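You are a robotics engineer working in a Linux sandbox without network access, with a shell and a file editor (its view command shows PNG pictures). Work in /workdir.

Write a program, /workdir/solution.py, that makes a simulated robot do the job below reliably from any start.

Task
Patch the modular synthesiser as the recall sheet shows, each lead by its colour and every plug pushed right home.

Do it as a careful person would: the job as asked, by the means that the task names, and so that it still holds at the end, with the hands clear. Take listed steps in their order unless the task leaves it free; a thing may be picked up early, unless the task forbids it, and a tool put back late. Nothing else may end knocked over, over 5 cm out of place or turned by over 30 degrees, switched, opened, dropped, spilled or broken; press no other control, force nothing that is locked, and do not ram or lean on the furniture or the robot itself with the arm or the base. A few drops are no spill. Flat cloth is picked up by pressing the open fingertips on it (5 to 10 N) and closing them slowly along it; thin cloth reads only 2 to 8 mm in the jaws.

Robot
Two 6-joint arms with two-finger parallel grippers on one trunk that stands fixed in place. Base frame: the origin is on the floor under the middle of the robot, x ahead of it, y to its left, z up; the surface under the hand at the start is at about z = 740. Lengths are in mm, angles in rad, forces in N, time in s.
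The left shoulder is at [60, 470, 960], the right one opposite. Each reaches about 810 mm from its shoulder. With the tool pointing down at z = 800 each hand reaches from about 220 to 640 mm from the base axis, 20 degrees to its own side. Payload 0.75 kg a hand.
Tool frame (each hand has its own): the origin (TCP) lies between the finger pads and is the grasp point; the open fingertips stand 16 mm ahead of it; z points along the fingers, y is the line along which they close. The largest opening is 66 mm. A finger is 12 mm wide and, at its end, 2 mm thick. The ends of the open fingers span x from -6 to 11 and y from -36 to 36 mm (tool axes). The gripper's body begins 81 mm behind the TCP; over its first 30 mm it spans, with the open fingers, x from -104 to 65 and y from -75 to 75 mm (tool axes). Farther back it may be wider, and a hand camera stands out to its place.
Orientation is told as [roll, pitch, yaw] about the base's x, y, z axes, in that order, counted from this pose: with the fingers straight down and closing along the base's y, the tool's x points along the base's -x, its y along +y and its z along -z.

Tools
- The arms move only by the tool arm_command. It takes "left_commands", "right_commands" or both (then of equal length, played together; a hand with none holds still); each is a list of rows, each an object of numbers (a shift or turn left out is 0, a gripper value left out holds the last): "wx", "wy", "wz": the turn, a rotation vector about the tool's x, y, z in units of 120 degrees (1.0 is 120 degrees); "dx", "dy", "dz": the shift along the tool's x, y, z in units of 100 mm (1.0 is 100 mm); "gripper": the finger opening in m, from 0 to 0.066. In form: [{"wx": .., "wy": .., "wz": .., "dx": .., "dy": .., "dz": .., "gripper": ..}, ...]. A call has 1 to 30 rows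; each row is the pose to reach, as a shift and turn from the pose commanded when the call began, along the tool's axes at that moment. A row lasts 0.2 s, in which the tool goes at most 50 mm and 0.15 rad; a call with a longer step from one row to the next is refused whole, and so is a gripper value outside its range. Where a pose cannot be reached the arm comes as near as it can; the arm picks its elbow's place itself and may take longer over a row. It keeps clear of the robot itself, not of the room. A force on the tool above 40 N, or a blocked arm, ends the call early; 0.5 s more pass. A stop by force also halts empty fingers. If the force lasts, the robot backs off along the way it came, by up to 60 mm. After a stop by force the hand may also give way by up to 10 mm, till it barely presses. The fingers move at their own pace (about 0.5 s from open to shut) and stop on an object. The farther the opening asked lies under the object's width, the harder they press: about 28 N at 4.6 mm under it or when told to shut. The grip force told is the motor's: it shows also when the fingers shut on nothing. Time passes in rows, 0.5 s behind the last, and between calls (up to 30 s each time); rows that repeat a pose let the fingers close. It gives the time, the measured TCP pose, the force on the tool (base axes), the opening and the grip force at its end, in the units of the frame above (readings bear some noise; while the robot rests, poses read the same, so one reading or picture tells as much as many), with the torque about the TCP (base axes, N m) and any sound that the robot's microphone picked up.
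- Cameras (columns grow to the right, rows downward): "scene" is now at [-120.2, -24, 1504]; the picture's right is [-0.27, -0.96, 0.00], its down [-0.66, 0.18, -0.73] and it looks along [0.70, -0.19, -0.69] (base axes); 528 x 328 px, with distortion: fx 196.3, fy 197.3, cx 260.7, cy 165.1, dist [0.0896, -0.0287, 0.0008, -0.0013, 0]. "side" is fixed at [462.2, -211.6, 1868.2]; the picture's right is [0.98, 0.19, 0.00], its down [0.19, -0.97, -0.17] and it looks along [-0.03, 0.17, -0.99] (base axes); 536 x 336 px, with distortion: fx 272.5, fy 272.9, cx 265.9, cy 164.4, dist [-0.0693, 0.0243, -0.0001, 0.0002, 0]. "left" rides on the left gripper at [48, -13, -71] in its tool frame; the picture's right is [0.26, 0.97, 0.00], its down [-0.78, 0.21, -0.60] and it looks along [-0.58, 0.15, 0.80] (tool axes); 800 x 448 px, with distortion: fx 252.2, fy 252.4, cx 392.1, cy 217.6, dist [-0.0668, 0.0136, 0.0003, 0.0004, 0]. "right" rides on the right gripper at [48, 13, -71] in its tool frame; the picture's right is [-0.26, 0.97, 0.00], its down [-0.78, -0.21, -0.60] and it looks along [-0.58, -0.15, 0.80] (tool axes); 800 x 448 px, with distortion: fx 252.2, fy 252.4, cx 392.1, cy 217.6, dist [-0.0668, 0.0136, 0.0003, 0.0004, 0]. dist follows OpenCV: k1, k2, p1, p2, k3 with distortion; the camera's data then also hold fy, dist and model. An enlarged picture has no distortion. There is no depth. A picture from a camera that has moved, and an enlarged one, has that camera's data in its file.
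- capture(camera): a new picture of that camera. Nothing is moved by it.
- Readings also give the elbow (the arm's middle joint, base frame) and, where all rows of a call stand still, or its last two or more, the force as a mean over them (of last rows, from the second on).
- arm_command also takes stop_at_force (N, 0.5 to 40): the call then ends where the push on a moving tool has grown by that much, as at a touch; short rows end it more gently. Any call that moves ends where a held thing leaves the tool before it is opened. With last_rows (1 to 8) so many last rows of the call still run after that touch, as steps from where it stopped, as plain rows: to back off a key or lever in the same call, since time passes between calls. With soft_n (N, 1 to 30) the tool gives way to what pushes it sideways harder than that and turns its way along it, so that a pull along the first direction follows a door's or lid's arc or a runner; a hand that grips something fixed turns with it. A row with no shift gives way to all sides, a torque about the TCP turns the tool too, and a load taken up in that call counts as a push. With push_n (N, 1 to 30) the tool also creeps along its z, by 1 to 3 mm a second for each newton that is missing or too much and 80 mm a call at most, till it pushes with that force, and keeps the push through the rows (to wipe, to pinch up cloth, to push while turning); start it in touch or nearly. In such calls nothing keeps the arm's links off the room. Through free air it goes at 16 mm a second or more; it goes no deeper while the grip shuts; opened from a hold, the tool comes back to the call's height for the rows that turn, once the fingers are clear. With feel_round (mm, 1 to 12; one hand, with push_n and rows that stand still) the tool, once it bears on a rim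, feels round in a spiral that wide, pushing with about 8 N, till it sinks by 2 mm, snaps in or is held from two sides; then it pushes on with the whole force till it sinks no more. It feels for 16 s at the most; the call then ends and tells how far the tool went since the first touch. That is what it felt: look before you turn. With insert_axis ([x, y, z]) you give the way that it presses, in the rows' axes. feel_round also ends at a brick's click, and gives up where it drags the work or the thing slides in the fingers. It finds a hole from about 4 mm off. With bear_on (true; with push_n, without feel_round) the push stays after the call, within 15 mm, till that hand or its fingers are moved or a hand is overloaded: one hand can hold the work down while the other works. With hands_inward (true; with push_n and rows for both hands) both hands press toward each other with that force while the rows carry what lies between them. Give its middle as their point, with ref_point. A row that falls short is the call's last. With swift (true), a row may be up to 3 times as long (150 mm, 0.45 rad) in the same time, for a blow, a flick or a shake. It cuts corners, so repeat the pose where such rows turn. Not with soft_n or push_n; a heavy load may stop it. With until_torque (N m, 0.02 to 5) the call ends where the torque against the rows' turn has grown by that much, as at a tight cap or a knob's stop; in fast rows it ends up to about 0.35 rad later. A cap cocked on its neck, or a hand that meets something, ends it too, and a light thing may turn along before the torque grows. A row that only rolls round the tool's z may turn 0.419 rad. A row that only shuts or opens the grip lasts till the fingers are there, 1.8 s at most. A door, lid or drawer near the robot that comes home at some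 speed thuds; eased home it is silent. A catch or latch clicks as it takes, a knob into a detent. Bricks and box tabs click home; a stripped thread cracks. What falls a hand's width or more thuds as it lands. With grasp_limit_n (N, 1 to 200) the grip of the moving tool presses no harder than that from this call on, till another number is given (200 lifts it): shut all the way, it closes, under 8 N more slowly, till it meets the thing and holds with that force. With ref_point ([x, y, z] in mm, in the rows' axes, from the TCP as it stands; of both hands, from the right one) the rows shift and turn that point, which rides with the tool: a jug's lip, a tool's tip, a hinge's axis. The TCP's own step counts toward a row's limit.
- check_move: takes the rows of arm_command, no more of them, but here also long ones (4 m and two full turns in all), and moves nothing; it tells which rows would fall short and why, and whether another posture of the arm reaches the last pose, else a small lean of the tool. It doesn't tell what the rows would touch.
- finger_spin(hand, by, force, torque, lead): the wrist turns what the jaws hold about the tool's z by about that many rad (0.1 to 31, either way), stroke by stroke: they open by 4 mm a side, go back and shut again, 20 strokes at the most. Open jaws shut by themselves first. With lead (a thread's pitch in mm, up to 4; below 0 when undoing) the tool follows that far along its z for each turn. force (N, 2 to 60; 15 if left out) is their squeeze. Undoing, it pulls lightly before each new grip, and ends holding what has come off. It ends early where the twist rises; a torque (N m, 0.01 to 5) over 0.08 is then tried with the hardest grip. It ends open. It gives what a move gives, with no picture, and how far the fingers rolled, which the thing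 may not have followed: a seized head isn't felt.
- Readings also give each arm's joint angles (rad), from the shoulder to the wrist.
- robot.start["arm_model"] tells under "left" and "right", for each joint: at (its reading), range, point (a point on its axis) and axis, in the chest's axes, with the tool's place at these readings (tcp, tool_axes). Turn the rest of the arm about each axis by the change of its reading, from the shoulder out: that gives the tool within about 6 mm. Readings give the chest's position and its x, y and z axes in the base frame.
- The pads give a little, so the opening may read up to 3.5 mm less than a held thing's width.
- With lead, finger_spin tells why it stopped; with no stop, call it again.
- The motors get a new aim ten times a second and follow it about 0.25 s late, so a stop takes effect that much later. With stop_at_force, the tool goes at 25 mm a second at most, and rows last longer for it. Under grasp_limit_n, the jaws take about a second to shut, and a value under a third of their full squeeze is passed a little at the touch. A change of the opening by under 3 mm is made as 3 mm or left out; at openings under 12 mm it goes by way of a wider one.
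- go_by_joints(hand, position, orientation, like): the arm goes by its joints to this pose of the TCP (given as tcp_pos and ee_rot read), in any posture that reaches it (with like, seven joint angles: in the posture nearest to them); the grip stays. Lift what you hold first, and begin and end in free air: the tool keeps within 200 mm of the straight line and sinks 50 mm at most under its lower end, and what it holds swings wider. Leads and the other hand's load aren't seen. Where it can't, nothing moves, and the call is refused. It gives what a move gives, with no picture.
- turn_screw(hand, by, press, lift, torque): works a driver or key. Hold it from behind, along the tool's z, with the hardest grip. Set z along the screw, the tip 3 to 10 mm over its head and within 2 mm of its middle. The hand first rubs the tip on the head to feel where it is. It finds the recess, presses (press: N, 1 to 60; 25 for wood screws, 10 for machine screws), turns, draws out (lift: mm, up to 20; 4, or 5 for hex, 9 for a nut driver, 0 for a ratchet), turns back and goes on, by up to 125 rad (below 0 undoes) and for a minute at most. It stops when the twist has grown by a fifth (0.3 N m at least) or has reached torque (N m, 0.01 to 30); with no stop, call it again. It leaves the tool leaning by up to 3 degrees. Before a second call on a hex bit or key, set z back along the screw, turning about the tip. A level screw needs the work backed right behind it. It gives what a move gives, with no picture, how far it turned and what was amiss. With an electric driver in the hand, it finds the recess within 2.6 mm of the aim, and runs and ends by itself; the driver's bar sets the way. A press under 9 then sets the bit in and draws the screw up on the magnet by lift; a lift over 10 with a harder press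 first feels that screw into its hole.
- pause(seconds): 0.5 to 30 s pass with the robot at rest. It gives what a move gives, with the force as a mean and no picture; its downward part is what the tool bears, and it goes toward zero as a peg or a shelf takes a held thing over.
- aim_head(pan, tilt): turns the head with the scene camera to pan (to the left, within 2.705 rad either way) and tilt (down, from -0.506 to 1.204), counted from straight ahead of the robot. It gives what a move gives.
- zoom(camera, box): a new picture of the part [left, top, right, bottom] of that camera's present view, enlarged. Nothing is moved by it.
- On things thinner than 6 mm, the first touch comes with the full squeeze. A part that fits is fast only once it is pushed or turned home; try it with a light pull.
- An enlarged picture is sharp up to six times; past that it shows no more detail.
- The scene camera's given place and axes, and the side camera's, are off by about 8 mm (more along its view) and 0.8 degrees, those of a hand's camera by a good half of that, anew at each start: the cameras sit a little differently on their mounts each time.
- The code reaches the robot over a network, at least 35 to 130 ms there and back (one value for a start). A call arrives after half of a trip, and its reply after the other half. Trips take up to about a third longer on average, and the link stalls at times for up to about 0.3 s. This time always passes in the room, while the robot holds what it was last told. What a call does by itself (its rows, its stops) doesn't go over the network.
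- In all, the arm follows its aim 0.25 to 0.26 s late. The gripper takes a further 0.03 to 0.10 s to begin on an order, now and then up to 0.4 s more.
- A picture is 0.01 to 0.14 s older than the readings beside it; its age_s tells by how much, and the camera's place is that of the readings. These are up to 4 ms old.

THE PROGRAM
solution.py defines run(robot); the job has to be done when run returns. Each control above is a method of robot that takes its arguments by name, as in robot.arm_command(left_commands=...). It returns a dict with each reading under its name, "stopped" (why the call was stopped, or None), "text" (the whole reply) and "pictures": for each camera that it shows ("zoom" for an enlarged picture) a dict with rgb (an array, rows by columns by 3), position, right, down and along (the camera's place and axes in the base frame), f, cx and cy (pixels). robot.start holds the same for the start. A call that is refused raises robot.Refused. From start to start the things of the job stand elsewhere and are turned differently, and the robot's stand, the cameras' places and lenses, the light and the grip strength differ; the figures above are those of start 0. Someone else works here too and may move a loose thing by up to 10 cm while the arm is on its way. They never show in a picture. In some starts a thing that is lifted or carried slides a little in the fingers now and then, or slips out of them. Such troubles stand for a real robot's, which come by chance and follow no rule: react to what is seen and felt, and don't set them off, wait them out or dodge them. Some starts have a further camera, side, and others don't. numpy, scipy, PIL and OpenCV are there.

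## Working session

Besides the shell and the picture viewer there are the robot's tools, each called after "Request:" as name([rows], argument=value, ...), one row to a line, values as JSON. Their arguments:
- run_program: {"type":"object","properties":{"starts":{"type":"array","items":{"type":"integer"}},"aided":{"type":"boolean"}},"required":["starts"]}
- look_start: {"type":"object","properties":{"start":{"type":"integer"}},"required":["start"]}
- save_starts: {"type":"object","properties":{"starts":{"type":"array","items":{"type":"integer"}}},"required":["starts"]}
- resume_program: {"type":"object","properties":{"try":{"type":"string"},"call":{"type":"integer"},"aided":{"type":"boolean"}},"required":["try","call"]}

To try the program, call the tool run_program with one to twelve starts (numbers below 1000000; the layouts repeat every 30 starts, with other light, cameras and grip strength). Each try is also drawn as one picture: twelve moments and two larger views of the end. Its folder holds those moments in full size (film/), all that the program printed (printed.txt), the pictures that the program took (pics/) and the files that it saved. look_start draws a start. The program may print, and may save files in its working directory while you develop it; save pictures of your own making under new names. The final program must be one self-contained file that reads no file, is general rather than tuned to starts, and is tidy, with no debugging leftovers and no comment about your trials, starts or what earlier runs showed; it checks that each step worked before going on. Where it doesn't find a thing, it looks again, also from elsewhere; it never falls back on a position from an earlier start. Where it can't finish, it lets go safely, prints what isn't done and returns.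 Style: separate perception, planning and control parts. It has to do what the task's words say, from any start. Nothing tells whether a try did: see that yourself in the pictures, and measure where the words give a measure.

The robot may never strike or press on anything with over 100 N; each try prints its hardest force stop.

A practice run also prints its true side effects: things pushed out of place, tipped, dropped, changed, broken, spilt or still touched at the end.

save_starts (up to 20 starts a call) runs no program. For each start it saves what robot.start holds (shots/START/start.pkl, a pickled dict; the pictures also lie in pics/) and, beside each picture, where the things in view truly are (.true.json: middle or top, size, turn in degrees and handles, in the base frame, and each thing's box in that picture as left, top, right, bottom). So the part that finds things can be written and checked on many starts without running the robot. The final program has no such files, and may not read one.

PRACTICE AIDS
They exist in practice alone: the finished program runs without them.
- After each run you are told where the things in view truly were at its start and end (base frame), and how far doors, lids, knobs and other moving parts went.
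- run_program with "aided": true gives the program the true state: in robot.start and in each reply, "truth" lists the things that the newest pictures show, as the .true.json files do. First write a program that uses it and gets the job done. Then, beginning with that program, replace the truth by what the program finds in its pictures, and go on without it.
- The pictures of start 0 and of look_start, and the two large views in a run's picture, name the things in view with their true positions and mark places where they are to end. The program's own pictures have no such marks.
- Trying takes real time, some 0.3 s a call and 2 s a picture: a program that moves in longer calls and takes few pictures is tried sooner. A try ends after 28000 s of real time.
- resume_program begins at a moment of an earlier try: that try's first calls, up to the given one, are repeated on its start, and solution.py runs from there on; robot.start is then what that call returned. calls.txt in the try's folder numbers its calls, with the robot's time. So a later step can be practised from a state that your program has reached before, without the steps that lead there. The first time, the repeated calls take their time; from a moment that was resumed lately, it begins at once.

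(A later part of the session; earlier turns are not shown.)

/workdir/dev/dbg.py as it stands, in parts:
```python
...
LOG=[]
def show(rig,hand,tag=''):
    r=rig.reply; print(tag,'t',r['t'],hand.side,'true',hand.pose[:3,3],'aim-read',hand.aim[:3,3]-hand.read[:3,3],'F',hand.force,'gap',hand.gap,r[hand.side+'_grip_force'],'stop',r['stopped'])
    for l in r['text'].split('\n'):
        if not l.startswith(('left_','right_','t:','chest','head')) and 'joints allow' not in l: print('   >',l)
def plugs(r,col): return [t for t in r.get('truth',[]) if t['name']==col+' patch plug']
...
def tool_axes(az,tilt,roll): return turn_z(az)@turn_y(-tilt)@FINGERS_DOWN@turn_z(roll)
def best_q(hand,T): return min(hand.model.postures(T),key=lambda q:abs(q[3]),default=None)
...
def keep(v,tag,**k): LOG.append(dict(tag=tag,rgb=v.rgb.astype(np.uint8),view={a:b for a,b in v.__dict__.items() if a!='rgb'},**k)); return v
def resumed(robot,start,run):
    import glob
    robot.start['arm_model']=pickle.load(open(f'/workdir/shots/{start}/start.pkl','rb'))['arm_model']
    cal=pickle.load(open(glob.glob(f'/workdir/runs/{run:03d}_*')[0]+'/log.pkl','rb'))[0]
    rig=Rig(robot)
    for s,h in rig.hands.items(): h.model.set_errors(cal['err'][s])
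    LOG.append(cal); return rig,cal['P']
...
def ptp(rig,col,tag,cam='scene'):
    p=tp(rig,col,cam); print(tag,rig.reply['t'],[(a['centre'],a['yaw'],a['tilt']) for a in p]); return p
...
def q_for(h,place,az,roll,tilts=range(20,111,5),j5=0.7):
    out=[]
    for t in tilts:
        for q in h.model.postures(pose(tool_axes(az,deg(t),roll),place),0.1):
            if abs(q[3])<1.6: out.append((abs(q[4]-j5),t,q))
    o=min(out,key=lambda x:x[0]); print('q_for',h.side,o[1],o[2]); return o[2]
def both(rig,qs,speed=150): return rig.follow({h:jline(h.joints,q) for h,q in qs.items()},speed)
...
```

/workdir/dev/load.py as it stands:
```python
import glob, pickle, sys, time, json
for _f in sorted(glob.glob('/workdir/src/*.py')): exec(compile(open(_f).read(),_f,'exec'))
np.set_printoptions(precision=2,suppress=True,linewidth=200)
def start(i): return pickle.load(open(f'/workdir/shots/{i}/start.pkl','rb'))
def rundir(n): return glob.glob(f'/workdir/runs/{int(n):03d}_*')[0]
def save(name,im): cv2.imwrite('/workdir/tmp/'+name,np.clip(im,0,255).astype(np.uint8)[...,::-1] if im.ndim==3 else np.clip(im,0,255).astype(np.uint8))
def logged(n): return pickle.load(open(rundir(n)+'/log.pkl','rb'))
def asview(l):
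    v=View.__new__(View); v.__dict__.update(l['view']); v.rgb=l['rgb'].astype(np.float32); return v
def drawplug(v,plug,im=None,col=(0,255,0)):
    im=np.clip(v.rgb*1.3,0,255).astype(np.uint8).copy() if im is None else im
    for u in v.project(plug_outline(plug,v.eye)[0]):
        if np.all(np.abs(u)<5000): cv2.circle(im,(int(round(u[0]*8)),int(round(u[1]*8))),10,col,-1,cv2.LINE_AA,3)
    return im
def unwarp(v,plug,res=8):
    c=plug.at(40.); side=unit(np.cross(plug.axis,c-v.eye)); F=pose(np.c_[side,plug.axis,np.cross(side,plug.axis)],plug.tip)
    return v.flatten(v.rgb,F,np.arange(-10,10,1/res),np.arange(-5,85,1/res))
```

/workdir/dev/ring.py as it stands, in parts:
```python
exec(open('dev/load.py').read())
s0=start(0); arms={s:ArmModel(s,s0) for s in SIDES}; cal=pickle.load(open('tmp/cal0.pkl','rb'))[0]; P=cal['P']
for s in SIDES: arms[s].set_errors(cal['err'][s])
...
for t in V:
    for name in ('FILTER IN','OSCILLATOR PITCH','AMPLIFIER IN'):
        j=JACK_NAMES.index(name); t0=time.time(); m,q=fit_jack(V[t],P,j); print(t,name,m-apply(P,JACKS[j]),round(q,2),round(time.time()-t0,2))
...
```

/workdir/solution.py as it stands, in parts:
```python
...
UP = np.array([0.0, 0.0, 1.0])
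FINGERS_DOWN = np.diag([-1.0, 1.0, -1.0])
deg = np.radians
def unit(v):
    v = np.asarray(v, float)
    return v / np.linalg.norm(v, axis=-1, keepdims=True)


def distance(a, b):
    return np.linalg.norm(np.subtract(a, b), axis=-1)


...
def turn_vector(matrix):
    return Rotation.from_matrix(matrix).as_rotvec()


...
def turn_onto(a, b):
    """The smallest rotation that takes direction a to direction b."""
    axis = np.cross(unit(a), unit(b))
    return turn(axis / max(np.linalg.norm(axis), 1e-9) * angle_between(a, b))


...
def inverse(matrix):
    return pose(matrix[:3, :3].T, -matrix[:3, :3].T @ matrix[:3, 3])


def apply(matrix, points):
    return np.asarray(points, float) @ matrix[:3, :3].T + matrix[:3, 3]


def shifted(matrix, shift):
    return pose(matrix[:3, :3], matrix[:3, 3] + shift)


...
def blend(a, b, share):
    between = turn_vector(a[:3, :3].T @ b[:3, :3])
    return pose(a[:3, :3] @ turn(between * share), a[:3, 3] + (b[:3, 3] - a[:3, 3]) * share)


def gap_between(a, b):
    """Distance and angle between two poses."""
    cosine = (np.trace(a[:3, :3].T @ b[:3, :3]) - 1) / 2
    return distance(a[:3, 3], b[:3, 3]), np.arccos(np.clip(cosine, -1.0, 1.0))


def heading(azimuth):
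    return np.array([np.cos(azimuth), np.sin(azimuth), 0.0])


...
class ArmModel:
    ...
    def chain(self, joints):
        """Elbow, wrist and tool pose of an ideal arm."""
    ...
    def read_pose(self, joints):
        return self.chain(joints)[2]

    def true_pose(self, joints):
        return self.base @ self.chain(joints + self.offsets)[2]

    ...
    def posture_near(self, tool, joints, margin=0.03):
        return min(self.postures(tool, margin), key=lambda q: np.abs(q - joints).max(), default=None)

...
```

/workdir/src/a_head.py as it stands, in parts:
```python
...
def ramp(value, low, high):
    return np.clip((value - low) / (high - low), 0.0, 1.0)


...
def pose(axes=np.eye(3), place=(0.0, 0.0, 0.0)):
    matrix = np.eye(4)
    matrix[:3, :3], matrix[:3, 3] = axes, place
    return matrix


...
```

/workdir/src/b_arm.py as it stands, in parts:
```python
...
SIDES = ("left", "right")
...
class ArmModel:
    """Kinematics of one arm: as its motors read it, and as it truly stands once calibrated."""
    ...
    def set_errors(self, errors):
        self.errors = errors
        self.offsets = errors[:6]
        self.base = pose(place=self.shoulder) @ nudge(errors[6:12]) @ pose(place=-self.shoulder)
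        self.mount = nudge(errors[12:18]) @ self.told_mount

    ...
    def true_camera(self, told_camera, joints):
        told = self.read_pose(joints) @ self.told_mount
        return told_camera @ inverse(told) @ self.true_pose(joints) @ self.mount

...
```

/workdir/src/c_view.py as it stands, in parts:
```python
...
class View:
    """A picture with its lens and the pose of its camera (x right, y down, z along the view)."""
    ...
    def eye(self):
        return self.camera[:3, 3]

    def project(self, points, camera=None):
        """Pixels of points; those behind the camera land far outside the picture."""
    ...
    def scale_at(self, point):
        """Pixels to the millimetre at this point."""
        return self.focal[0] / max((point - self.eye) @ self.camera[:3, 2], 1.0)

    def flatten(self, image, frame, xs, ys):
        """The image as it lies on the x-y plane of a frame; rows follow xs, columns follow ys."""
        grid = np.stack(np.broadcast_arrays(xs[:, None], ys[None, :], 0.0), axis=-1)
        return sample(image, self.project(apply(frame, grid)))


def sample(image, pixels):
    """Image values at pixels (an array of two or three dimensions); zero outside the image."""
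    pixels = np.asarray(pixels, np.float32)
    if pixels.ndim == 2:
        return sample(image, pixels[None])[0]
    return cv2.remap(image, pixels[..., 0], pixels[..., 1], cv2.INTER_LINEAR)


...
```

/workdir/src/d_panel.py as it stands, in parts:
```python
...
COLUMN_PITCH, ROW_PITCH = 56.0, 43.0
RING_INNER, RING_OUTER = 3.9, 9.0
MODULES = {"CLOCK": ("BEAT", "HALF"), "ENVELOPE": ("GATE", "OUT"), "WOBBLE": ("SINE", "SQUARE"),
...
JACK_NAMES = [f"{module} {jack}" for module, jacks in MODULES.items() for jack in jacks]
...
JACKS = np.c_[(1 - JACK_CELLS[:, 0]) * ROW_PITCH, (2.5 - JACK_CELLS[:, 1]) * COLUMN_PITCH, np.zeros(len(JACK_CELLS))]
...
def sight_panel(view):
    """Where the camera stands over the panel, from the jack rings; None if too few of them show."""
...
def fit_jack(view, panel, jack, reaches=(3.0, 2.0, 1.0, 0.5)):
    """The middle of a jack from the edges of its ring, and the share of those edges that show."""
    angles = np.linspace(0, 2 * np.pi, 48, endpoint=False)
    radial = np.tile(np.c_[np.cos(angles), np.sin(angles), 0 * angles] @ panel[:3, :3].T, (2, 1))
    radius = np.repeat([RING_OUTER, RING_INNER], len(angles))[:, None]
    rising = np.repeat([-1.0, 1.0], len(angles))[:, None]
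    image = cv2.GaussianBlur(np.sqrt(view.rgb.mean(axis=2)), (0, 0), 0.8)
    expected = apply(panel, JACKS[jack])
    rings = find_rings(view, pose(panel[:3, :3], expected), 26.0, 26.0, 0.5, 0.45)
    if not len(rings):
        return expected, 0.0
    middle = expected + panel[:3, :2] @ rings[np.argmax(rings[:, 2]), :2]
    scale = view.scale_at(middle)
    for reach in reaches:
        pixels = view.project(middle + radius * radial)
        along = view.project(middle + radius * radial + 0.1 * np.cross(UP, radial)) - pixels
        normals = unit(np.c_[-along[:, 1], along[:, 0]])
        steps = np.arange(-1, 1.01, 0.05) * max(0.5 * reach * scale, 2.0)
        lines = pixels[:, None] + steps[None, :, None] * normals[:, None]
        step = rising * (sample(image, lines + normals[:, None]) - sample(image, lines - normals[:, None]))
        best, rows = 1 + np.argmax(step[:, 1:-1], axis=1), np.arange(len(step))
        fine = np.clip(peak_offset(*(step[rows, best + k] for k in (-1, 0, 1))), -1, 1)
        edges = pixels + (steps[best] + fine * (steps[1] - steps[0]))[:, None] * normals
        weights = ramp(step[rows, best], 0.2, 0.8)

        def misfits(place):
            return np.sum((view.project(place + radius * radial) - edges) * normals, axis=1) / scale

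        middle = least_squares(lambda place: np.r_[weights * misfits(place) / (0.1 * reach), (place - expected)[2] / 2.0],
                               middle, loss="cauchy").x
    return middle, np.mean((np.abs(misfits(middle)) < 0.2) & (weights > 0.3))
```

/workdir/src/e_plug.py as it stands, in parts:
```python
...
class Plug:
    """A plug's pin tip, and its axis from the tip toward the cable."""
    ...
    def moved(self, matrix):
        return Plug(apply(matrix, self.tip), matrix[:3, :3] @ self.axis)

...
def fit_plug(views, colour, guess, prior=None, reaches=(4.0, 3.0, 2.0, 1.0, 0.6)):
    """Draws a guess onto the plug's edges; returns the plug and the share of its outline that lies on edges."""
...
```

```bash
cd /workdir; cat > dev/ring2.py <<'E'
exec(open('dev/load.py').read())
s0=start(0); arms={s:ArmModel(s,s0) for s in SIDES}; cal=pickle.load(open('tmp/cal0.pkl','rb'))[0]; P=cal['P']
for s in SIDES: arms[s].set_errors(cal['err'][s])
def radii(v,F,c):
    ang=np.linspace(0,2*np.pi,72,endpoint=False); r=np.arange(2,12,.05)
    pts=c+ (np.c_[np.cos(ang),np.sin(ang),0*ang]@F[:3,:3].T)[:,None]*r[None,:,None]
    g=sample(v.rgb.mean(2),v.project(pts)); g=np.median(g,0); ring=np.median(g[(r>5)&(r<8)])
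    ri=np.interp((ring+g[:8].mean())/2,np.maximum.accumulate(g[r<6]),r[r<6]); ro=np.interp((ring+g[-10:].mean())/2,np.maximum.accumulate(g[r>7][::-1]),r[r>7][::-1]); return ri,ro
for l in logged(6):
    if l['tag']=='panelz':
        v=View(l['pic']); s=sight_panel(v)
        if s:
            v.camera=s.camera_on_panel; print(np.median([radii(v,np.eye(4),JACKS[j]) for j in s.jacks],0),round(v.scale_at(np.zeros(3)),1))
V={l['tag']:asview(l) for l in logged(11) if 'rgb' in l}
v=V['hoverz']; v.camera=arms['right'].true_camera(v.told,v.joints); m,q=fit_jack(v,P,JACK_NAMES.index('FILTER IN')); print(radii(v,P,m))
save('m.png',v.flatten(v.rgb,pose(P[:3,:3],m),np.arange(-12,12,.06),np.arange(-12,12,.06))*1.5)
E
python3 dev/ring2.py
```

```text
[3.64 9.12] 2.0
[3.58 9.11] 1.7
[3.58 9.11] 1.9
[3.53 9.12] 2.2
[3.56 9.12] 1.8
(np.float64(3.6967821704032247), np.float64(8.918725123498499))
```

```bash
cd /workdir; python3 - <<'E'
s=open('src/d_panel.py').read()
s=s.replace("RING_INNER, RING_OUTER = 3.9, 9.0","RING_INNER, RING_OUTER = 3.68, 9.04")
s=s.replace("cv2.GaussianBlur(np.sqrt(view.rgb.mean(axis=2)), (0, 0), 0.8)","cv2.GaussianBlur(view.rgb.mean(axis=2), (0, 0), 0.8)")
s=s.replace("weights = ramp(step[rows, best], 0.2, 0.8)","weights = ramp(step[rows, best], 3.0, 12.0)")
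open('src/d_panel.py','w').write(s)
E
cat > src/m_rig.py <<'E'
# --------------------------------------------------------------------------------------------------
# Control: the hands
# --------------------------------------------------------------------------------------------------

ROW_TIME, ROW_SHIFT, ROW_TURN, MOST_ROWS = 0.2, 44.0, 0.135, 30
FRICTION_BAND = np.array([4.0, 11.0, 6.5, 4.0, 3.0, 4.0]) / 1000  # how far a joint trails its aim, either way


class Setback(Exception):
    """A step did not work; the job goes on from what is seen next."""


class Hand:
    """The latest readings of one arm, and the joint angles that its motors aim at."""

    def __init__(self, side, start):
        self.side = side
        self.model = ArmModel(side, start)
        self.take(start)
        self.aim = self.joints - self.sag(self.joints)
        self.trail = np.zeros(6)

    def take(self, reply):
        self.joints = np.delete(np.array(reply[f"{self.side}_joint angles"], float), 2)
        self.read = pose(Rotation.from_euler("xyz", reply[f"{self.side}_ee_rot"]).as_matrix() @ FINGERS_DOWN,
                         reply[f"{self.side}_tcp_pos"])
        self.gap = reply[f"{self.side}_finger_gap"]
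        self.force = np.array(reply.get(f"{self.side}_mean force") or reply[f"{self.side}_contact_force"], float)

    @property
    def pose(self):
        return self.read @ inverse(self.model.read_pose(self.joints)) @ self.model.true_pose(self.joints)

    def sag(self, joints):
        """How far the arm's weight takes its joints from their aim."""
        elbow, wrist, tool = self.model.chain(joints)
        out = [(point - self.model.shoulder) @ heading(self.model.sign * joints[0]) for point in (elbow, wrist, tool[:3, 3])]
        return np.array([0.0, 2e-5 * (out[1] + out[2]), 1.3e-5 * (out[1] + out[2] - 2 * out[0]), 0.0, 0.003, 0.0])

    def aims_along(self, path, offset=None):
        """The aims that draw the joints along a path against their weight and friction."""
        aims, trail, last = [], self.trail, self.joints
        for joints in path:
            trail = np.clip(trail - 20.0 * np.sign(joints - last) * np.maximum(np.abs(joints - last) - 0.0006, 0.0),
                            -FRICTION_BAND, FRICTION_BAND)
            aims.append(joints - trail - (self.sag(joints) if offset is None else offset))
            last = joints
        return aims

    def aim_at(self, aim):
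        self.trail = np.clip(self.trail - (aim - self.aim), -FRICTION_BAND, FRICTION_BAND)
        self.aim = aim

    def row(self, aim, gap=None):
        step = inverse(self.model.read_pose(self.aim)) @ self.model.read_pose(aim)
        values = np.r_[turn_vector(step[:3, :3]) / deg(120), step[:3, 3] / 100]
        row = dict(zip(("wx", "wy", "wz", "dx", "dy", "dz"), map(float, values)))
        return row if gap is None else dict(row, gripper=gap / 1000)

    def line_to(self, target):
        """The postures along a straight line from here to a true pose."""
        here, joints, path = self.pose, self.joints, []
        slip = self.model.true_pose(joints) @ inverse(here)
        shift, angle = gap_between(here, target)
        count = int(max(shift / 8.0, angle / 0.06)) + 1
        for step in range(count):
            joints = self.model.posture_near(slip @ blend(here, target, (step + 1) / count), joints)
            if joints is None:
                raise Setback(f"the {self.side} hand can't reach {target[:3, 3].round()}")
            path.append(joints)
        return path


class Rig:
    """Motions of the two hands, and their cameras."""

    def __init__(self, robot):
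        self.robot = robot
        self.hands = {side: Hand(side, robot.start) for side in SIDES}
        self.reply = robot.start

    def call(self, name, **arguments):
        try:
            reply = getattr(self.robot, name)(**arguments)
        except self.robot.Refused as refusal:
            raise Setback(f"{name} was refused: {refusal}") from refusal
        if "left_tcp_pos" in reply:
            self.reply = reply
            for hand in self.hands.values():
                hand.take(reply)
        return reply

    def pause(self, seconds):
        self.call("pause", seconds=seconds)

    def look(self, hand, points=None, margin=8.0):
        """A picture from the hand's camera, enlarged round some points if they are given."""
        if points is None:
            reply = self.call("capture", camera=hand.side)
        else:
            reply = self.call("zoom", camera=hand.side, box=zoom_box(hand.pose @ hand.model.mount, points, margin))
        view = View(next(iter(reply["pictures"].values())))
        view.joints = hand.joints
        view.camera = hand.model.true_camera(view.told, view.joints)
        return view

    def play(self, aims, gap=None, **options):
        """Runs each hand's list of aims as the rows of one call; tells whether they ran to their end."""
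        rows = {f"{hand.side}_commands": [hand.row(aim, gap) for aim in path] for hand, path in aims.items()}
        reply = self.call("arm_command", **rows, **options)
        cut_short = reply["stopped"] or "out of reach" in reply["text"]
        for hand, path in aims.items():
            for aim in path:
                hand.aim_at(aim)
            if cut_short:
                hand.aim, hand.trail = hand.joints - hand.sag(hand.joints), np.zeros(6)
        return not cut_short

    def grip(self, hand, gap, rows=2, **options):
        self.play({hand: [hand.aim] * rows}, gap, **options)

    def jump(self, hand, joints):
        aim = hand.aims_along([joints])[0]
        tool = hand.model.read_pose(aim)
        reply = self.call("go_by_joints", hand=hand.side, position=tool[:3, 3].tolist(),
                          orientation=Rotation.from_matrix(tool[:3, :3] @ FINGERS_DOWN).as_euler("xyz").tolist(),
                          like=np.insert(aim, 2, 0.0).tolist())
        hand.aim_at(aim)
        if reply["stopped"]:
            hand.aim, hand.trail = hand.joints - hand.sag(hand.joints), np.zeros(6)
            raise Setback(f"the {hand.side} arm was stopped: {reply['stopped']}")

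    def follow(self, paths, speed=200.0, gap=None, **options):
        """Moves the hands together along lists of postures, easing in and out."""
        timed = {hand: Timetable(hand.model, [hand.aim] + hand.aims_along(path), speed) for hand, path in paths.items()}
        count = max(table.rows for table in timed.values())
        aims = {hand: table.aims(count) for hand, table in timed.items()}
        return all(self.play({hand: path[first:first + MOST_ROWS] for hand, path in aims.items()}, gap, **options)
                   for first in range(0, count, MOST_ROWS))

    def ease(self, hand, target, speed=60.0, **options):
        """A short straight move, reckoned from where the hand has come to rest under its present aim."""
        aims = hand.aims_along(hand.line_to(target), hand.joints - hand.aim - hand.trail)
        table = Timetable(hand.model, [hand.aim] + aims, speed)
        return self.play({hand: table.aims(min(table.rows, MOST_ROWS))}, **options)


class Timetable:
    """A path of aims, cut into rows that keep the speed and the limits of a row."""

    def __init__(self, model, path, speed):
        poses = [model.read_pose(joints) for joints in path]
        steps = np.array([gap_between(a, b) for a, b in zip(poses, poses[1:])])
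        self.path = np.array(path)
        turns = np.maximum(steps[:, 1] / ROW_TURN, np.abs(np.diff(self.path, axis=0)).max(axis=1) / 0.2)
        self.costs = np.r_[0.0, np.cumsum(np.maximum(steps[:, 0] / min(speed * ROW_TIME, ROW_SHIFT), turns) + 1e-6)]
        self.rows = int(np.ceil(self.costs[-1])) + (3 if self.costs[-1] > 3 else 1)

    def aims(self, count):
        rows = np.arange(count)
        easing = min(count - self.costs[-1], count / 2)
        paces = np.minimum(np.minimum(rows + 1, count - rows) / (easing + 1), 1.0)
        places = np.cumsum(paces) / paces.sum() * self.costs[-1]
        return list(np.array([np.interp(places, self.costs, joint) for joint in self.path.T]).T)


E
cat >> src/c_view.py <<'E'
HAND_LENS = {"rgb": np.zeros((448, 800, 3)), "f": 252.3, "cx": 392.1, "cy": 217.6, "dist": [-0.067, 0.014, 0, 0, 0],
             "position": [0, 0, 0], "right": [1, 0, 0], "down": [0, 1, 0], "along": [0, 0, 1]}
HAND_VIEW = View(HAND_LENS)


def zoom_box(camera, points, margin):
    """The part of a hand camera's picture that holds these points, with a margin in mm."""
    pixels, size = HAND_VIEW.project(points, camera), HAND_VIEW.size
    spare = margin * HAND_VIEW.focal[0] / distance(points, camera[:3, 3]).min()
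    low, high = np.clip(pixels.min(axis=0) - spare, 0, size), np.clip(pixels.max(axis=0) + spare, 0, size)
    half = size * np.clip(((high - low) / size).max(), 1 / 6, 1.0) / 2
    middle = np.clip((low + high) / 2, half, size - half)
    return [int(edge) for edge in np.r_[middle - half, middle + half].round()]


E
python3 - <<'E'
exec(open('/workdir/dev/load.py').read())
print({(round(p['f'],1),round(p['cx'],1),round(p['cy'],1),p['rgb'].shape) for i in range(30) for k,p in start(i)['pictures'].items() if k in SIDES})
E
cat > dev/ex10.py <<'E'
def run(robot):
    t0=time.time(); rig,P=resumed(robot,0,7); L,R=rig.hands['left'],rig.hands['right']
    cal=pickle.load(open('/workdir/tmp/cal0.pkl','rb'))[0]; P=cal['P']; LOG[0]=cal
    for s,h in rig.hands.items(): h.model.set_errors(cal['err'][s])
    try:
        h=R; g=Plug(np.array([0,0,5.])+50*np.array([np.sin(.87),0,np.cos(.87)]),-np.array([np.sin(.87),0,np.cos(.87)])).moved(h.pose)
        v=keep(rig.look(h,g.at(np.array([0,75.]))),'held'); p,q=fit_plug([v],'red',g,reaches=(6,4,3,2,1,.6,.6)); held=p.moved(inverse(h.pose)); print(held,q,np.degrees(np.arctan2(-held.axis[0],-held.axis[2])))
        j=JACK_NAMES.index('FILTER IN'); jack=apply(P,JACKS[j])
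        A=tool_axes(deg(18),deg(50),0); A=turn_onto(A@held.axis,UP)@A; T=pose(A,jack-A@held.tip); print(best_q(R,T))
        both(rig,{L:q_for(L,[440,20,1160],deg(-50),0),R:best_q(R,shifted(T,[0,0,80]))})
        rig.follow({L:L.line_to(shifted(L.pose,[0,0,-60])),R:R.line_to(shifted(T,[0,0,22]))},100)
        def measure(tag):
            g=held.moved(h.pose); v=keep(rig.look(h,np.r_[g.at(np.array([0,70.])),[jack]],10),tag); p,q=fit_plug([v],'red',g,reaches=(2,1,.6,.6)); m,qm=fit_jack(v,P,j)
            print(tag,rig.reply['t'],'tip-jack',p.tip-m,'axis',np.degrees(p.axis[:2]),'q %.2f %.2f'%(q,qm),'jack',m-jack,'slid',p.moved(inverse(h.pose)).tip-held.tip,'F',h.force); return p,m
        def target(p,m,up):
            Rm=turn_onto(p.axis,UP); return pose(Rm,m+UP*up-Rm@p.tip)@h.pose
        p,m=measure('hover')
        for up in (14,9,6,4,3,3,3,3):
            rig.ease(h,target(p,m,up)); p,m=measure('hover')
            if up==3 and np.hypot(*(p.tip-m)[:2])<.7: break
        T=target(p,m,0)
        for d in (4,9,14,19,24,29):
            rig.ease(h,shifted(h.pose,[*(T[:2,3]-h.pose[:2,3])*(d==4),-7 if d==4 else -5])); print(d,h.pose[:3,3]-T[:3,3],h.force,[l for l in rig.reply['text'].split('\n') if 'sound' in l or 'click' in l],rig.reply['stopped'])
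            if h.force[2]>25: break
        keep(rig.look(h),'in'); ptp(rig,'red','in')
    finally:
        print('real',time.time()-t0); pickle.dump(LOG,open('log.pkl','wb'))
E
sed -i 's/h.aim\[:3,3\]-h.read/0/; s/.aim-read.,hand.aim\[:3,3\]-hand.read\[:3,3\],//' dev/dbg.py
cat src/*.py dev/dbg.py dev/ex10.py > solution.py
```

```text
{(252.2, 392.1, 217.6, (448, 800, 3))}
```

Request:
resume_program(try="009_start0", call=72, aided=true)

```text
start 0: the program ran to its end; ended at 106 s after 28 calls; force stops 0; side effects: modular red lead a is still touched; modular red lead b is still touched; picture: runs/013_start0/film.png
truly, at the start (base frame, mm): yellow patch lead middle [496.0, 216.0, 743.0]; yellow patch plug middle [605.0, 281.0, 747.0], turned 108.0 degrees; yellow patch plug middle [629.0, 224.0, 747.0], turned 102.0 degrees; white patch lead middle [424.0, -382.0, 743.0]; white patch plug middle [550.0, -355.0, 747.0], turned 92.0 degrees; white patch plug middle [551.0, -400.0, 747.0], turned 92.0 degrees; blue patch lead middle [412.0, 184.0, 744.0]; blue patch plug middle [533.0, 229.0, 747.0], turned 101.0 degrees; blue patch plug middle [539.0, 184.0, 747.0], turned 99.0 degrees; green patch lead middle [370.0, -286.0, 743.0]; green patch plug middle [496.0, -264.0, 747.0], turned 89.0 degrees; green patch plug middle [496.0, -309.0, 747.0], turned 89.0 degrees; red patch lead middle [363.0, 387.0, 743.0]; red patch plug middle [489.0, 408.0, 747.0], turned 89.0 degrees; red patch plug middle [488.0, 363.0, 747.0], turned 89.0 degrees; purple patch lead middle [317.0, -510.0, 743.0]
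truly, at the end (base frame, mm): yellow patch lead middle [496.0, 216.0, 743.0]; yellow patch plug middle [605.0, 281.0, 747.0], turned 108.0 degrees; yellow patch plug middle [629.0, 224.0, 747.0], turned 102.0 degrees; white patch lead middle [424.0, -382.0, 743.0]; white patch plug middle [550.0, -355.0, 747.0], turned 92.0 degrees; white patch plug middle [551.0, -400.0, 747.0], turned 92.0 degrees; blue patch lead middle [412.0, 184.0, 744.0]; blue patch plug middle [533.0, 229.0, 747.0], turned 101.0 degrees; blue patch plug middle [539.0, 184.0, 747.0], turned 99.0 degrees; green patch lead middle [370.0, -286.0, 743.0]; green patch plug middle [496.0, -264.0, 747.0], turned 89.0 degrees; green patch plug middle [496.0, -309.0, 747.0], turned 89.0 degrees; red patch lead middle [493.0, -20.0, 940.0]; red patch plug middle [451.0, 7.0, 1079.0], turned 102.0 degrees; red patch plug middle [514.0, -130.0, 826.0], turned 120.0 degrees; purple patch lead middle [317.0, -510.0, 743.0]
Plug(tip=array([40.62, -2.35, 28.37]), axis=array([-0.79,  0.06, -0.61])) 0.8253968253968254 52.51845524981217
[ 0.72  0.53  1.83  1.31 -0.31 -0.89]
q_for left 55 [ 0.92  0.24  1.21 -0.11  0.68  0.02]
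hover 90.4 tip-jack [-1.06  2.27 15.83] axis [ 0.35 -0.1 ] q 0.89 0.70 jack [-0.97 -0.06  1.05] slid [ 0.12 -0.25  0.18] F [ 0.5 -0.1  0.2]
hover 91.6 tip-jack [-0.07 -0.89 13.89] axis [0.36 0.31] q 0.89 0.68 jack [-0.69  0.03  1.03] slid [ 0.12 -0.06 -0.15] F [0.9 0.6 0. ]
hover 92.7 tip-jack [ 1.43 -0.3   8.61] axis [-1.01 -0.41] q 0.87 0.72 jack [-0.93 -0.07  1.17] slid [-0.11 -0.05  0.37] F [0.4 0.2 0.4]
hover 93.9 tip-jack [-1.01  0.34  5.85] axis [1.1  0.03] q 0.90 0.72 jack [-1.41  0.07  1.59] slid [ 0.24  0.35 -0.02] F [-2.3 -1.6  0.3]
hover 95.1 tip-jack [0.63 0.38 4.86] axis [-0.09  0.05] q 0.89 0.65 jack [-0.55  0.06  1.15] slid [-0.16  0.06 -0.1 ] F [-0.4  0.3  1. ]
hover 96.2 tip-jack [-0.77 -0.52  3.84] axis [-0.65 -0.08] q 0.84 0.58 jack [-0.3   0.14  0.2 ] slid [-0.18  0.09  0.31] F [0.4 0.4 1.7]
hover 97.5 tip-jack [-0.79  1.3   2.8 ] axis [ 0.26 -0.08] q 0.86 0.54 jack [-0.01  0.31  0.41] slid [-0.45  0.35 -0.06] F [-2.4 -2.  -0.7]
hover 98.7 tip-jack [ 0.92 -0.24  2.77] axis [-0.16 -0.09] q 0.87 0.56 jack [0.02 0.29 0.3 ] slid [-0.28  0.01  0.26] F [-0.2  1.   0.1]
hover 99.8 tip-jack [-2.29 -1.26  0.82] axis [1.66 0.23] q 0.86 0.55 jack [-0.2  -0.03  0.31] slid [ 0.94  0.11 -1.08] F [1.7 1.3 0.5]
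4 [ 0.3  -0.28 -4.21] [-1.9 -1.6  1.1] [] None
9 [ 0.82  0.16 -8.65] [-5.2 -3.5  2.3] [] None
14 [ 1.87  0.4  -9.02] [-11.3  -8.    9.1] [] None
19 [ 2.21  0.97 -9.56] [-18.9 -15.2  16. ] [] None
24 [  3.12   1.42 -10.31] [-18.5 -14.1  19.4] [] None
29 [  4.63   1.77 -13.54] [-14.7 -11.8  17.8] [] None
in 106.1 [([451.0, 7.0, 1079.0], 102.0, 144), ([514.0, -130.0, 826.0], 120.0, 3)]
real 36.41386318206787
```

```bash
cd /workdir; tail -10 runs/013*/calls.txt | tr '\n' ';'; cat > dev/ex11.py <<'E'
def run(robot):
    t0=time.time(); rig,P=resumed(robot,0,13); L,R=rig.hands['left'],rig.hands['right']
    try:
        h=R; T=h.pose; axis=(h.pose[:3,:3].T@[0,0,-1]).tolist()
        for f in (10,16,22,28,28):
            rig.play({h:[h.aim]*5},push_n=f,soft_n=2,insert_axis=axis); print(f,rig.reply['t'],h.pose[:3,3]-T[:3,3],np.degrees(turn_vector(h.pose[:3,:3]@T[:3,:3].T))); show(rig,h)
            ptp(rig,'red','in')
        keep(rig.look(h),'in'); keep(rig.look(h,[apply(P,JACKS[JACK_NAMES.index('FILTER IN')])],30),'inz')
    finally:
        print('real',time.time()-t0); pickle.dump(LOG,open('log.pkl','wb'))
E
cat src/*.py dev/dbg.py dev/ex11.py > solution.py
```

```text
91 99.8 s arm_command;92 99.9 s zoom;93 101.2 s arm_command;94 102.1 s arm_command;95 103.1 s arm_command;96 104.1 s arm_command;97 105.1 s arm_command;98 106.1 s arm_command;99 106.2 s capture;100 106.3 s capture;
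```

Request:
resume_program(try="013_start0", call=93, aided=true)

```text
start 0: the program ran to its end; ended at 110 s after 12 calls; force stops 0; side effects: modular red lead a is still touched; modular red lead b is still touched; picture: runs/014_start0/film.png
truly, at the start (base frame, mm): yellow patch lead middle [496.0, 216.0, 743.0]; yellow patch plug middle [605.0, 281.0, 747.0], turned 108.0 degrees; yellow patch plug middle [629.0, 224.0, 747.0], turned 102.0 degrees; white patch lead middle [424.0, -382.0, 743.0]; white patch plug middle [550.0, -355.0, 747.0], turned 92.0 degrees; white patch plug middle [551.0, -400.0, 747.0], turned 92.0 degrees; blue patch lead middle [412.0, 184.0, 744.0]; blue patch plug middle [533.0, 229.0, 747.0], turned 101.0 degrees; blue patch plug middle [539.0, 184.0, 747.0], turned 99.0 degrees; green patch lead middle [370.0, -286.0, 743.0]; green patch plug middle [496.0, -264.0, 747.0], turned 89.0 degrees; green patch plug middle [496.0, -309.0, 747.0], turned 89.0 degrees; red patch lead middle [363.0, 387.0, 743.0]; red patch plug middle [489.0, 408.0, 747.0], turned 89.0 degrees; red patch plug middle [488.0, 363.0, 747.0], turned 89.0 degrees; purple patch lead middle [317.0, -510.0, 743.0]
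truly, at the end (base frame, mm): yellow patch lead middle [496.0, 216.0, 743.0]; yellow patch plug middle [605.0, 281.0, 747.0], turned 108.0 degrees; yellow patch plug middle [629.0, 224.0, 747.0], turned 102.0 degrees; white patch lead middle [424.0, -382.0, 743.0]; white patch plug middle [550.0, -355.0, 747.0], turned 92.0 degrees; white patch plug middle [551.0, -400.0, 747.0], turned 92.0 degrees; blue patch lead middle [412.0, 184.0, 744.0]; blue patch plug middle [533.0, 229.0, 747.0], turned 101.0 degrees; blue patch plug middle [539.0, 184.0, 747.0], turned 99.0 degrees; green patch lead middle [370.0, -286.0, 743.0]; green patch plug middle [496.0, -264.0, 747.0], turned 89.0 degrees; green patch plug middle [496.0, -309.0, 747.0], turned 89.0 degrees; red patch lead middle [493.0, -19.0, 939.0]; red patch plug middle [451.0, 7.0, 1078.0], turned 102.0 degrees; red patch plug middle [514.0, -130.0, 828.0], turned 129.0 degrees; purple patch lead middle [317.0, -510.0, 743.0]
10 102.7 [ 1.51  0.74 -4.76] [ 0.67 -1.06 -0.26]
 t 102.7 right true [ 512.87 -128.8   840.83] F [-8.84 -6.76  8.5 ] gap 12.2 28.0 stop None
in 102.7 [([451.0, 7.0, 1079.0], 102.0, 144), ([514.0, -130.0, 828.0], 128.0, 4)]
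16 104.4 [ 1.28  0.86 -4.92] [ 1.06 -2.18 -0.17]
 t 104.4 right true [ 512.63 -128.67  840.68] F [-6.84 -5.84 12.96] gap 12.2 28.1 stop None
in 104.4 [([451.0, 7.0, 1079.0], 102.0, 144), ([514.0, -130.0, 828.0], 128.0, 4)]
22 106.1 [ 1.16  0.85 -5.05] [ 1.6  -3.05 -0.05]
 t 106.1 right true [ 512.52 -128.69  840.55] F [-6.23 -5.36 18.01] gap 12.2 28.4 stop None
in 106.1 [([451.0, 7.0, 1079.0], 102.0, 144), ([514.0, -130.0, 828.0], 129.0, 4)]
28 107.7 [ 0.82  0.99 -5.48] [ 2.25 -4.61 -0.17]
 t 107.7 right true [ 512.17 -128.55  840.11] F [-6.76 -5.93 22.95] gap 12.2 27.5 stop None
in 107.7 [([451.0, 7.0, 1079.0], 102.0, 144), ([514.0, -130.0, 828.0], 129.0, 4)]
28 109.4 [ 0.65  0.92 -5.72] [ 2.76 -5.33 -0.16]
 t 109.4 right true [ 512.   -128.61  839.88] F [-5.71 -5.55 26.77] gap 12.3 28.1 stop None
in 109.4 [([451.0, 7.0, 1078.0], 102.0, 144), ([514.0, -130.0, 828.0], 129.0, 4)]
real 15.243966102600098
```

```bash
cd /workdir; cat >> dev/dbg.py <<'E'
def jac(m,q,local=np.zeros(3)):
    T=m.true_pose(q); J=np.zeros((6,6))
    for i in range(6):
        U=m.true_pose(q+1e-5*np.eye(6)[i]); J[:3,i]=(apply(U,local)-apply(T,local))/1e-5; J[3:,i]=turn_vector(U[:3,:3]@T[:3,:3].T)/1e-5
    return J
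E
cat > dev/ex11.py <<'E'
def run(robot):
    t0=time.time(); rig,P=resumed(robot,0,13); L,R=rig.hands['left'],rig.hands['right']
    try:
        h=R; T=h.pose; q0=h.joints.copy(); a0=h.aim.copy(); K=np.array([43,265,227,10,37,10.])*1000
        held=Plug(np.array([40.62,-2.35,28.37]),unit([-0.79,0.06,-0.61])); j=JACK_NAMES.index('FILTER IN'); jack=apply(P,JACKS[j])
        def measure():
            g=held.moved(h.pose); v=rig.look(h,np.r_[g.at(np.array([10,70.])),[jack]],10); p,q=fit_plug([v],'red',g,reaches=(3,2,1,.6,.6)); m,qm=fit_jack(v,P,j)
            print('     tip-jack',p.tip-m,'axis',np.degrees(p.axis[:2]),'q %.2f %.2f'%(q,qm),[(a['centre'],a['tilt']) for a in plugs(rig.robot.capture(camera='scene'),'red')][1:])
        measure()
        for f,lead in ((0,3),(0,3),(5,2),(10,2),(15,2),(20,2),(25,2),(28,2)):
            d=h.pose[2,3]-T[2,3]-lead; q=h.line_to(shifted(T,[0,0,d]))[-1]; J=jac(h.model,q)
            a=a0+(q-q0)+J[:3].T@[0,0,-f]/K
            rig.play({h:[(h.aim+a)/2,a,a]}); mom=np.array(rig.reply['right_moment'])*1000; tau=J.T@np.r_[h.force,mom]
            print(f,h.pose[:3,3]-T[:3,3],np.degrees(turn_vector(h.pose[:3,:3]@T[:3,:3].T)),'F',h.force,mom,rig.reply['stopped'])
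            print('     defl',(h.joints-q0-(h.aim-a0))*1000,'tau',tau/1000); measure()
    finally:
        print('real',time.time()-t0); pickle.dump(LOG,open('log.pkl','wb'))
E
cat src/*.py dev/dbg.py dev/ex11.py > solution.py
```

```text
(no output)
```

Request:
resume_program(try="013_start0", call=93, aided=true)

```text
start 0: the program ran to its end; ended at 113 s after 26 calls; force stops 0; side effects: modular red lead a is still touched; modular red lead b is still touched; picture: runs/015_start0/film.png
truly, at the start (base frame, mm): yellow patch lead middle [496.0, 216.0, 743.0]; yellow patch plug middle [605.0, 281.0, 747.0], turned 108.0 degrees; yellow patch plug middle [629.0, 224.0, 747.0], turned 102.0 degrees; white patch lead middle [424.0, -382.0, 743.0]; white patch plug middle [550.0, -355.0, 747.0], turned 92.0 degrees; white patch plug middle [551.0, -400.0, 747.0], turned 92.0 degrees; blue patch lead middle [412.0, 184.0, 744.0]; blue patch plug middle [533.0, 229.0, 747.0], turned 101.0 degrees; blue patch plug middle [539.0, 184.0, 747.0], turned 99.0 degrees; green patch lead middle [370.0, -286.0, 743.0]; green patch plug middle [496.0, -264.0, 747.0], turned 89.0 degrees; green patch plug middle [496.0, -309.0, 747.0], turned 89.0 degrees; red patch lead middle [363.0, 387.0, 743.0]; red patch plug middle [489.0, 408.0, 747.0], turned 89.0 degrees; red patch plug middle [488.0, 363.0, 747.0], turned 89.0 degrees; purple patch lead middle [317.0, -510.0, 743.0]
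truly, at the end (base frame, mm): yellow patch lead middle [496.0, 216.0, 743.0]; yellow patch plug middle [605.0, 281.0, 747.0], turned 108.0 degrees; yellow patch plug middle [629.0, 224.0, 747.0], turned 102.0 degrees; white patch lead middle [424.0, -382.0, 743.0]; white patch plug middle [550.0, -355.0, 747.0], turned 92.0 degrees; white patch plug middle [551.0, -400.0, 747.0], turned 92.0 degrees; blue patch lead middle [412.0, 184.0, 744.0]; blue patch plug middle [533.0, 229.0, 747.0], turned 101.0 degrees; blue patch plug middle [539.0, 184.0, 747.0], turned 99.0 degrees; green patch lead middle [370.0, -286.0, 743.0]; green patch plug middle [496.0, -264.0, 747.0], turned 89.0 degrees; green patch plug middle [496.0, -309.0, 747.0], turned 89.0 degrees; red patch lead middle [488.0, -23.0, 933.0]; red patch plug middle [452.0, 7.0, 1078.0], turned 102.0 degrees; red patch plug middle [512.0, -131.0, 814.0], turned 127.0 degrees; purple patch lead middle [317.0, -510.0, 743.0]
     tip-jack [-2.12 -0.24 -4.13] axis [3.15 0.45] q 0.86 0.54 [([513.0, -130.0, 832.0], 2)]
0 [ 0.18  0.41 -2.74] [-0.06  0.   -0.02] F [-3.3 -3.1  2.6] [-80. 130.  20.] None
     defl [-0.08 -0.06 -1.25  9.21 -0.31 -8.37] tau [-0.26 -0.78  0.77  0.09  0.14 -0.04]
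     tip-jack [ 2.33  0.66 -7.18] axis [-1.89 -0.36] q 0.76 0.56 [([513.0, -130.0, 830.0], 3)]
0 [ 1.2   0.34 -4.36] [ 0.07 -0.25 -0.08] F [-2.8 -2.9  2.2] [-110.  140.   20.] None
     defl [-1.29 -0.08 -4.56 -1.33  2.2   0.04] tau [-0.34 -0.57  0.78  0.08  0.14 -0.05]
     tip-jack [-0.15  0.04 -8.3 ] axis [2.65 0.45] q 0.83 0.53 [([514.0, -130.0, 828.0], 4)]
5 [ 1.4   0.34 -4.42] [ 0.42 -0.15 -0.31] F [-4.8 -4.3 11.3] [-200. -130.   70.] None
     defl [ -1.01 -11.1  -10.98 -16.24  15.35   2.27] tau [-0.3  -5.54 -1.73 -0.39  1.09 -0.23]
     tip-jack [ 0.08  0.07 -8.32] axis [2.44 0.41] q 0.81 0.54 [([514.0, -130.0, 828.0], 4)]
10 [ 1.45  0.35 -4.65] [ 1.1   0.56 -0.95] F [-4.  -3.3 13.5] [-160. -180.  110.] None
     defl [ -4.26 -23.41 -22.86 -19.3   18.22   2.26] tau [-0.09 -6.99 -2.99 -0.57  1.26 -0.24]
     tip-jack [-0.05 -0.02 -8.26] axis [2.33 0.54] q 0.78 0.56 [([514.0, -130.0, 828.0], 4)]
15 [ 1.69  0.31 -4.8 ] [ 1.77  0.82 -1.19] F [-6.8 -6.7 22.1] [-330. -110.  -10.] None
     defl [ -6.22 -32.96 -30.52 -36.63  27.68  14.09] tau [ -0.84 -11.15  -4.36  -0.68   2.22  -0.27]
     tip-jack [-0.2  -0.01 -8.34] axis [2.92 0.48] q 0.81 0.55 [([514.0, -130.0, 828.0], 4)]
20 [ 1.63  0.12 -5.05] [ 2.57  1.51 -1.92] F [-2.8 -5.8 25.5] [-340. -230.   10.] None
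     defl [ -8.31 -45.97 -37.32 -51.03  31.98  25.66] tau [ -1.8  -13.55  -6.82  -1.     2.99  -0.32]
     tip-jack [ 0.76  0.16 -8.55] axis [ 1.93 -0.1 ] q 0.87 0.55 [([514.0, -130.0, 828.0], 4)]
25 [ -2.21  -1.62 -17.98] [ 2.37  3.52 -2.23] F [ 8.7  3.8 18.1] [-330. -400.  -80.] None
     defl [ -9.36 -39.79 -47.32 -21.14  29.97  -6.73] tau [ -1.45 -11.32  -9.46  -1.32   2.73  -0.31]
     tip-jack [ -4.4    0.22 -19.38] axis [-1.22 -1.77] q 0.49 0.00 [([512.0, -131.0, 819.0], 2)]
28 [ -2.21  -1.08 -24.11] [ 3.2   3.69 -2.36] F [ 3.8 -0.6 25.4] [-390. -190.  -50.] None
     defl [-15.75 -60.63 -47.41 -23.63  33.31  -3.5 ] tau [ -1.77 -14.47  -9.42  -1.24   3.45  -0.31]
     tip-jack [ -2.8    1.05 -26.6 ] axis [-4.07 -2.05] q 0.46 0.00 [([512.0, -131.0, 814.0], 1)]
real 28.94532012939453
```

```bash
cd /workdir; cat runs/015*/printed.txt | head -12
```

```text
     tip-jack [-2.12 -0.24 -4.13] axis [3.15 0.45] q 0.86 0.54 [([513.0, -130.0, 832.0], 2)]
0 [ 0.18  0.41 -2.74] [-0.06  0.   -0.02] F [-3.3 -3.1  2.6] [-80. 130.  20.] None
     defl [-0.08 -0.06 -1.25  9.21 -0.31 -8.37] tau [-0.26 -0.78  0.77  0.09  0.14 -0.04]
     tip-jack [ 2.33  0.66 -7.18] axis [-1.89 -0.36] q 0.76 0.56 [([513.0, -130.0, 830.0], 3)]
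0 [ 1.2   0.34 -4.36] [ 0.07 -0.25 -0.08] F [-2.8 -2.9  2.2] [-110.  140.   20.] None
     defl [-1.29 -0.08 -4.56 -1.33  2.2   0.04] tau [-0.34 -0.57  0.78  0.08  0.14 -0.05]
     tip-jack [-0.15  0.04 -8.3 ] axis [2.65 0.45] q 0.83 0.53 [([514.0, -130.0, 828.0], 4)]
5 [ 1.4   0.34 -4.42] [ 0.42 -0.15 -0.31] F [-4.8 -4.3 11.3] [-200. -130.   70.] None
     defl [ -1.01 -11.1  -10.98 -16.24  15.35   2.27] tau [-0.3  -5.54 -1.73 -0.39  1.09 -0.23]
     tip-jack [ 0.08  0.07 -8.32] axis [2.44 0.41] q 0.81 0.54 [([514.0, -130.0, 828.0], 4)]
10 [ 1.45  0.35 -4.65] [ 1.1   0.56 -0.95] F [-4.  -3.3 13.5] [-160. -180.  110.] None
     defl [ -4.26 -23.41 -22.86 -19.3   18.22   2.26] tau [-0.09 -6.99 -2.99 -0.57  1.26 -0.24]
```

```bash
cd /workdir; python3 - <<'E'
s=open('dev/ex11.py').read()
s=s.replace("K=np.array([43,265,227,10,37,10.])*1000","K=np.array([180,265,227,21,95,20.])*1000; T=shifted(T,[-1.6,-.5,0])")
s=s.replace("((0,3),(0,3),(5,2),(10,2),(15,2),(20,2),(25,2),(28,2))","((0,2),(0,3),(0,3),(4,3),(8,3),(12,3),(16,3),(20,3),(24,3),(28,2),(32,1))")
s=s.replace("print('     defl'","print([l for l in rig.reply['text'].split('\\n') if 'sound' in l or 'heard' in l or 'click' in l],'     defl'")
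s=s.replace("    finally:","        keep(rig.look(h),'in'); keep(rig.look(h,[jack],30),'inz'); print(rig.reply['text'])\n    finally:")
open('dev/ex11.py','w').write(s)
E
cat src/*.py dev/dbg.py dev/ex11.py > solution.py
```

```text
(no output)
```

Request:
resume_program(try="013_start0", call=93, aided=true)

```text
start 0: the program ran to its end; ended at 117 s after 37 calls; force stops 0; side effects: modular red lead a is still touched; modular red lead b is still touched; picture: runs/016_start0/film.png
truly, at the start (base frame, mm): yellow patch lead middle [496.0, 216.0, 743.0]; yellow patch plug middle [605.0, 281.0, 747.0], turned 108.0 degrees; yellow patch plug middle [629.0, 224.0, 747.0], turned 102.0 degrees; white patch lead middle [424.0, -382.0, 743.0]; white patch plug middle [550.0, -355.0, 747.0], turned 92.0 degrees; white patch plug middle [551.0, -400.0, 747.0], turned 92.0 degrees; blue patch lead middle [412.0, 184.0, 744.0]; blue patch plug middle [533.0, 229.0, 747.0], turned 101.0 degrees; blue patch plug middle [539.0, 184.0, 747.0], turned 99.0 degrees; green patch lead middle [370.0, -286.0, 743.0]; green patch plug middle [496.0, -264.0, 747.0], turned 89.0 degrees; green patch plug middle [496.0, -309.0, 747.0], turned 89.0 degrees; red patch lead middle [363.0, 387.0, 743.0]; red patch plug middle [489.0, 408.0, 747.0], turned 89.0 degrees; red patch plug middle [488.0, 363.0, 747.0], turned 89.0 degrees; purple patch lead middle [317.0, -510.0, 743.0]
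truly, at the end (base frame, mm): yellow patch lead middle [496.0, 216.0, 743.0]; yellow patch plug middle [605.0, 281.0, 747.0], turned 108.0 degrees; yellow patch plug middle [629.0, 224.0, 747.0], turned 102.0 degrees; white patch lead middle [424.0, -382.0, 743.0]; white patch plug middle [550.0, -355.0, 747.0], turned 92.0 degrees; white patch plug middle [551.0, -400.0, 747.0], turned 92.0 degrees; blue patch lead middle [412.0, 184.0, 744.0]; blue patch plug middle [533.0, 229.0, 747.0], turned 101.0 degrees; blue patch plug middle [539.0, 184.0, 747.0], turned 99.0 degrees; green patch lead middle [370.0, -286.0, 743.0]; green patch plug middle [496.0, -264.0, 747.0], turned 89.0 degrees; green patch plug middle [496.0, -309.0, 747.0], turned 89.0 degrees; red patch lead middle [488.0, -23.0, 931.0]; red patch plug middle [451.0, 7.0, 1077.0], turned 102.0 degrees; red patch plug middle [512.0, -131.0, 808.0], turned 127.0 degrees; purple patch lead middle [317.0, -510.0, 743.0]
    defl [ -1.14 -14.65 -25.29  -2.6   10.07  -6.19] tau [-0.45 -4.44 -3.59 -0.45  1.02 -0.04]
     tip-jack [ -2.34   0.16 -15.89] axis [ 1.41 -1.5 ] q 0.81 0.00 [([512.0, -131.0, 820.0], 2)]
16 [  0.85  -0.06 -15.46] [ 0.54  0.38 -0.61] F [-2.6 -2.9 17.7] [-160.   10.   10.] None
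[]      defl [ -1.68 -31.75 -27.86 -13.37  13.92  -1.93] tau [-0.51 -9.31 -4.66 -0.59  1.82 -0.12]
     tip-jack [ -0.52   0.49 -18.99] axis [-0.44 -0.89] q 0.71 0.00 [([512.0, -131.0, 818.0], 1)]
20 [  0.48   0.03 -20.33] [ 0.72  0.6  -0.66] F [ 2.6  2.3 17.7] [-110. -170.  -30.] None
[]      defl [ -1.95 -37.55 -36.57 -23.08  17.09   5.65] tau [  0.01 -10.44  -7.34  -0.94   2.09  -0.11]
     tip-jack [  0.33   0.45 -23.56] axis [-2.05 -1.17] q 0.67 0.00 [([512.0, -131.0, 813.0], 1)]
24 [  0.39   0.32 -25.62] [ 0.78  0.76 -0.61] F [ 3.1  1.9 19.7] [-100.  -80.  -10.] None
['heard: snap']      defl [ -2.44 -46.26 -39.86 -35.62  19.38  12.79] tau [ -0.33 -11.53  -7.96  -0.97   2.4   -0.09]
     tip-jack [ -1.65   0.65 -29.32] axis [-1.43 -1.16] q 0.51 0.00 [([512.0, -131.0, 808.0], 1)]
28 [  0.68   0.4  -25.88] [ 1.48  0.48 -1.3 ] F [-2.6 -1.9 27.8] [-120.  100.    0.] None
[]      defl [ -2.05 -61.66 -44.51 -40.59  30.73  22.02] tau [ -0.13 -14.98  -8.13  -0.93   2.86  -0.06]
     tip-jack [ -7.1    0.18 -29.26] axis [ 4.31 -0.59] q 0.55 0.00 [([512.0, -131.0, 808.0], 1)]
32 [  0.51   0.45 -26.06] [ 1.26  0.56 -1.35] F [ 2.6  1.  29.3] [ -90. -260.  -50.] None
[]      defl [  1.17 -68.21 -52.96 -29.02  38.22   8.59] tau [ -0.66 -16.92 -10.97  -1.31   3.71  -0.11]
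     tip-jack [ -2.27   0.89 -29.62] axis [-1.43 -1.27] q 0.57 0.00 [([512.0, -131.0, 808.0], 1)]
t: 117.0
left_tcp_pos: [432.1, -0.8, 1091.7]
left_ee_rot: [0.173, -0.983, -1.077]
left_contact_force: [0.7, 0.7, -0.9]
left_moment: [-0.03, 0.02, -0.01]
left_finger_gap: 12.2
left_grip_force: 27.9
left_joint angles: [0.915, 0.262, 0.0, 1.421, -0.082, 0.471, -0.017]
left_elbow: [142.1, 362.9, 1234.1]
right_tcp_pos: [519.9, -146.1, 820.4]
right_ee_rot: [0.203, -0.878, 0.049]
right_contact_force: [2.6, 1.0, 29.3]
right_moment: [-0.09, -0.26, -0.05]
right_finger_gap: 12.3
right_grip_force: 27.5
right_joint angles: [0.726, 0.607, 0.0, 1.822, -1.965, 0.347, 2.423]
right_elbow: [225.0, -323.9, 1172.2]
right joints allow a turn about the tool's z of: [0.524, -5.411]
chest position: [-0.3, 0.1, 959.8]
chest axes: [[1.0, 0.0, 0.0004], [0.0, 1.0, -0.0002], [-0.0004, 0.0002, 1.0]]
head pan, tilt: [-0.271, 0.759]
real 38.63472366333008
```

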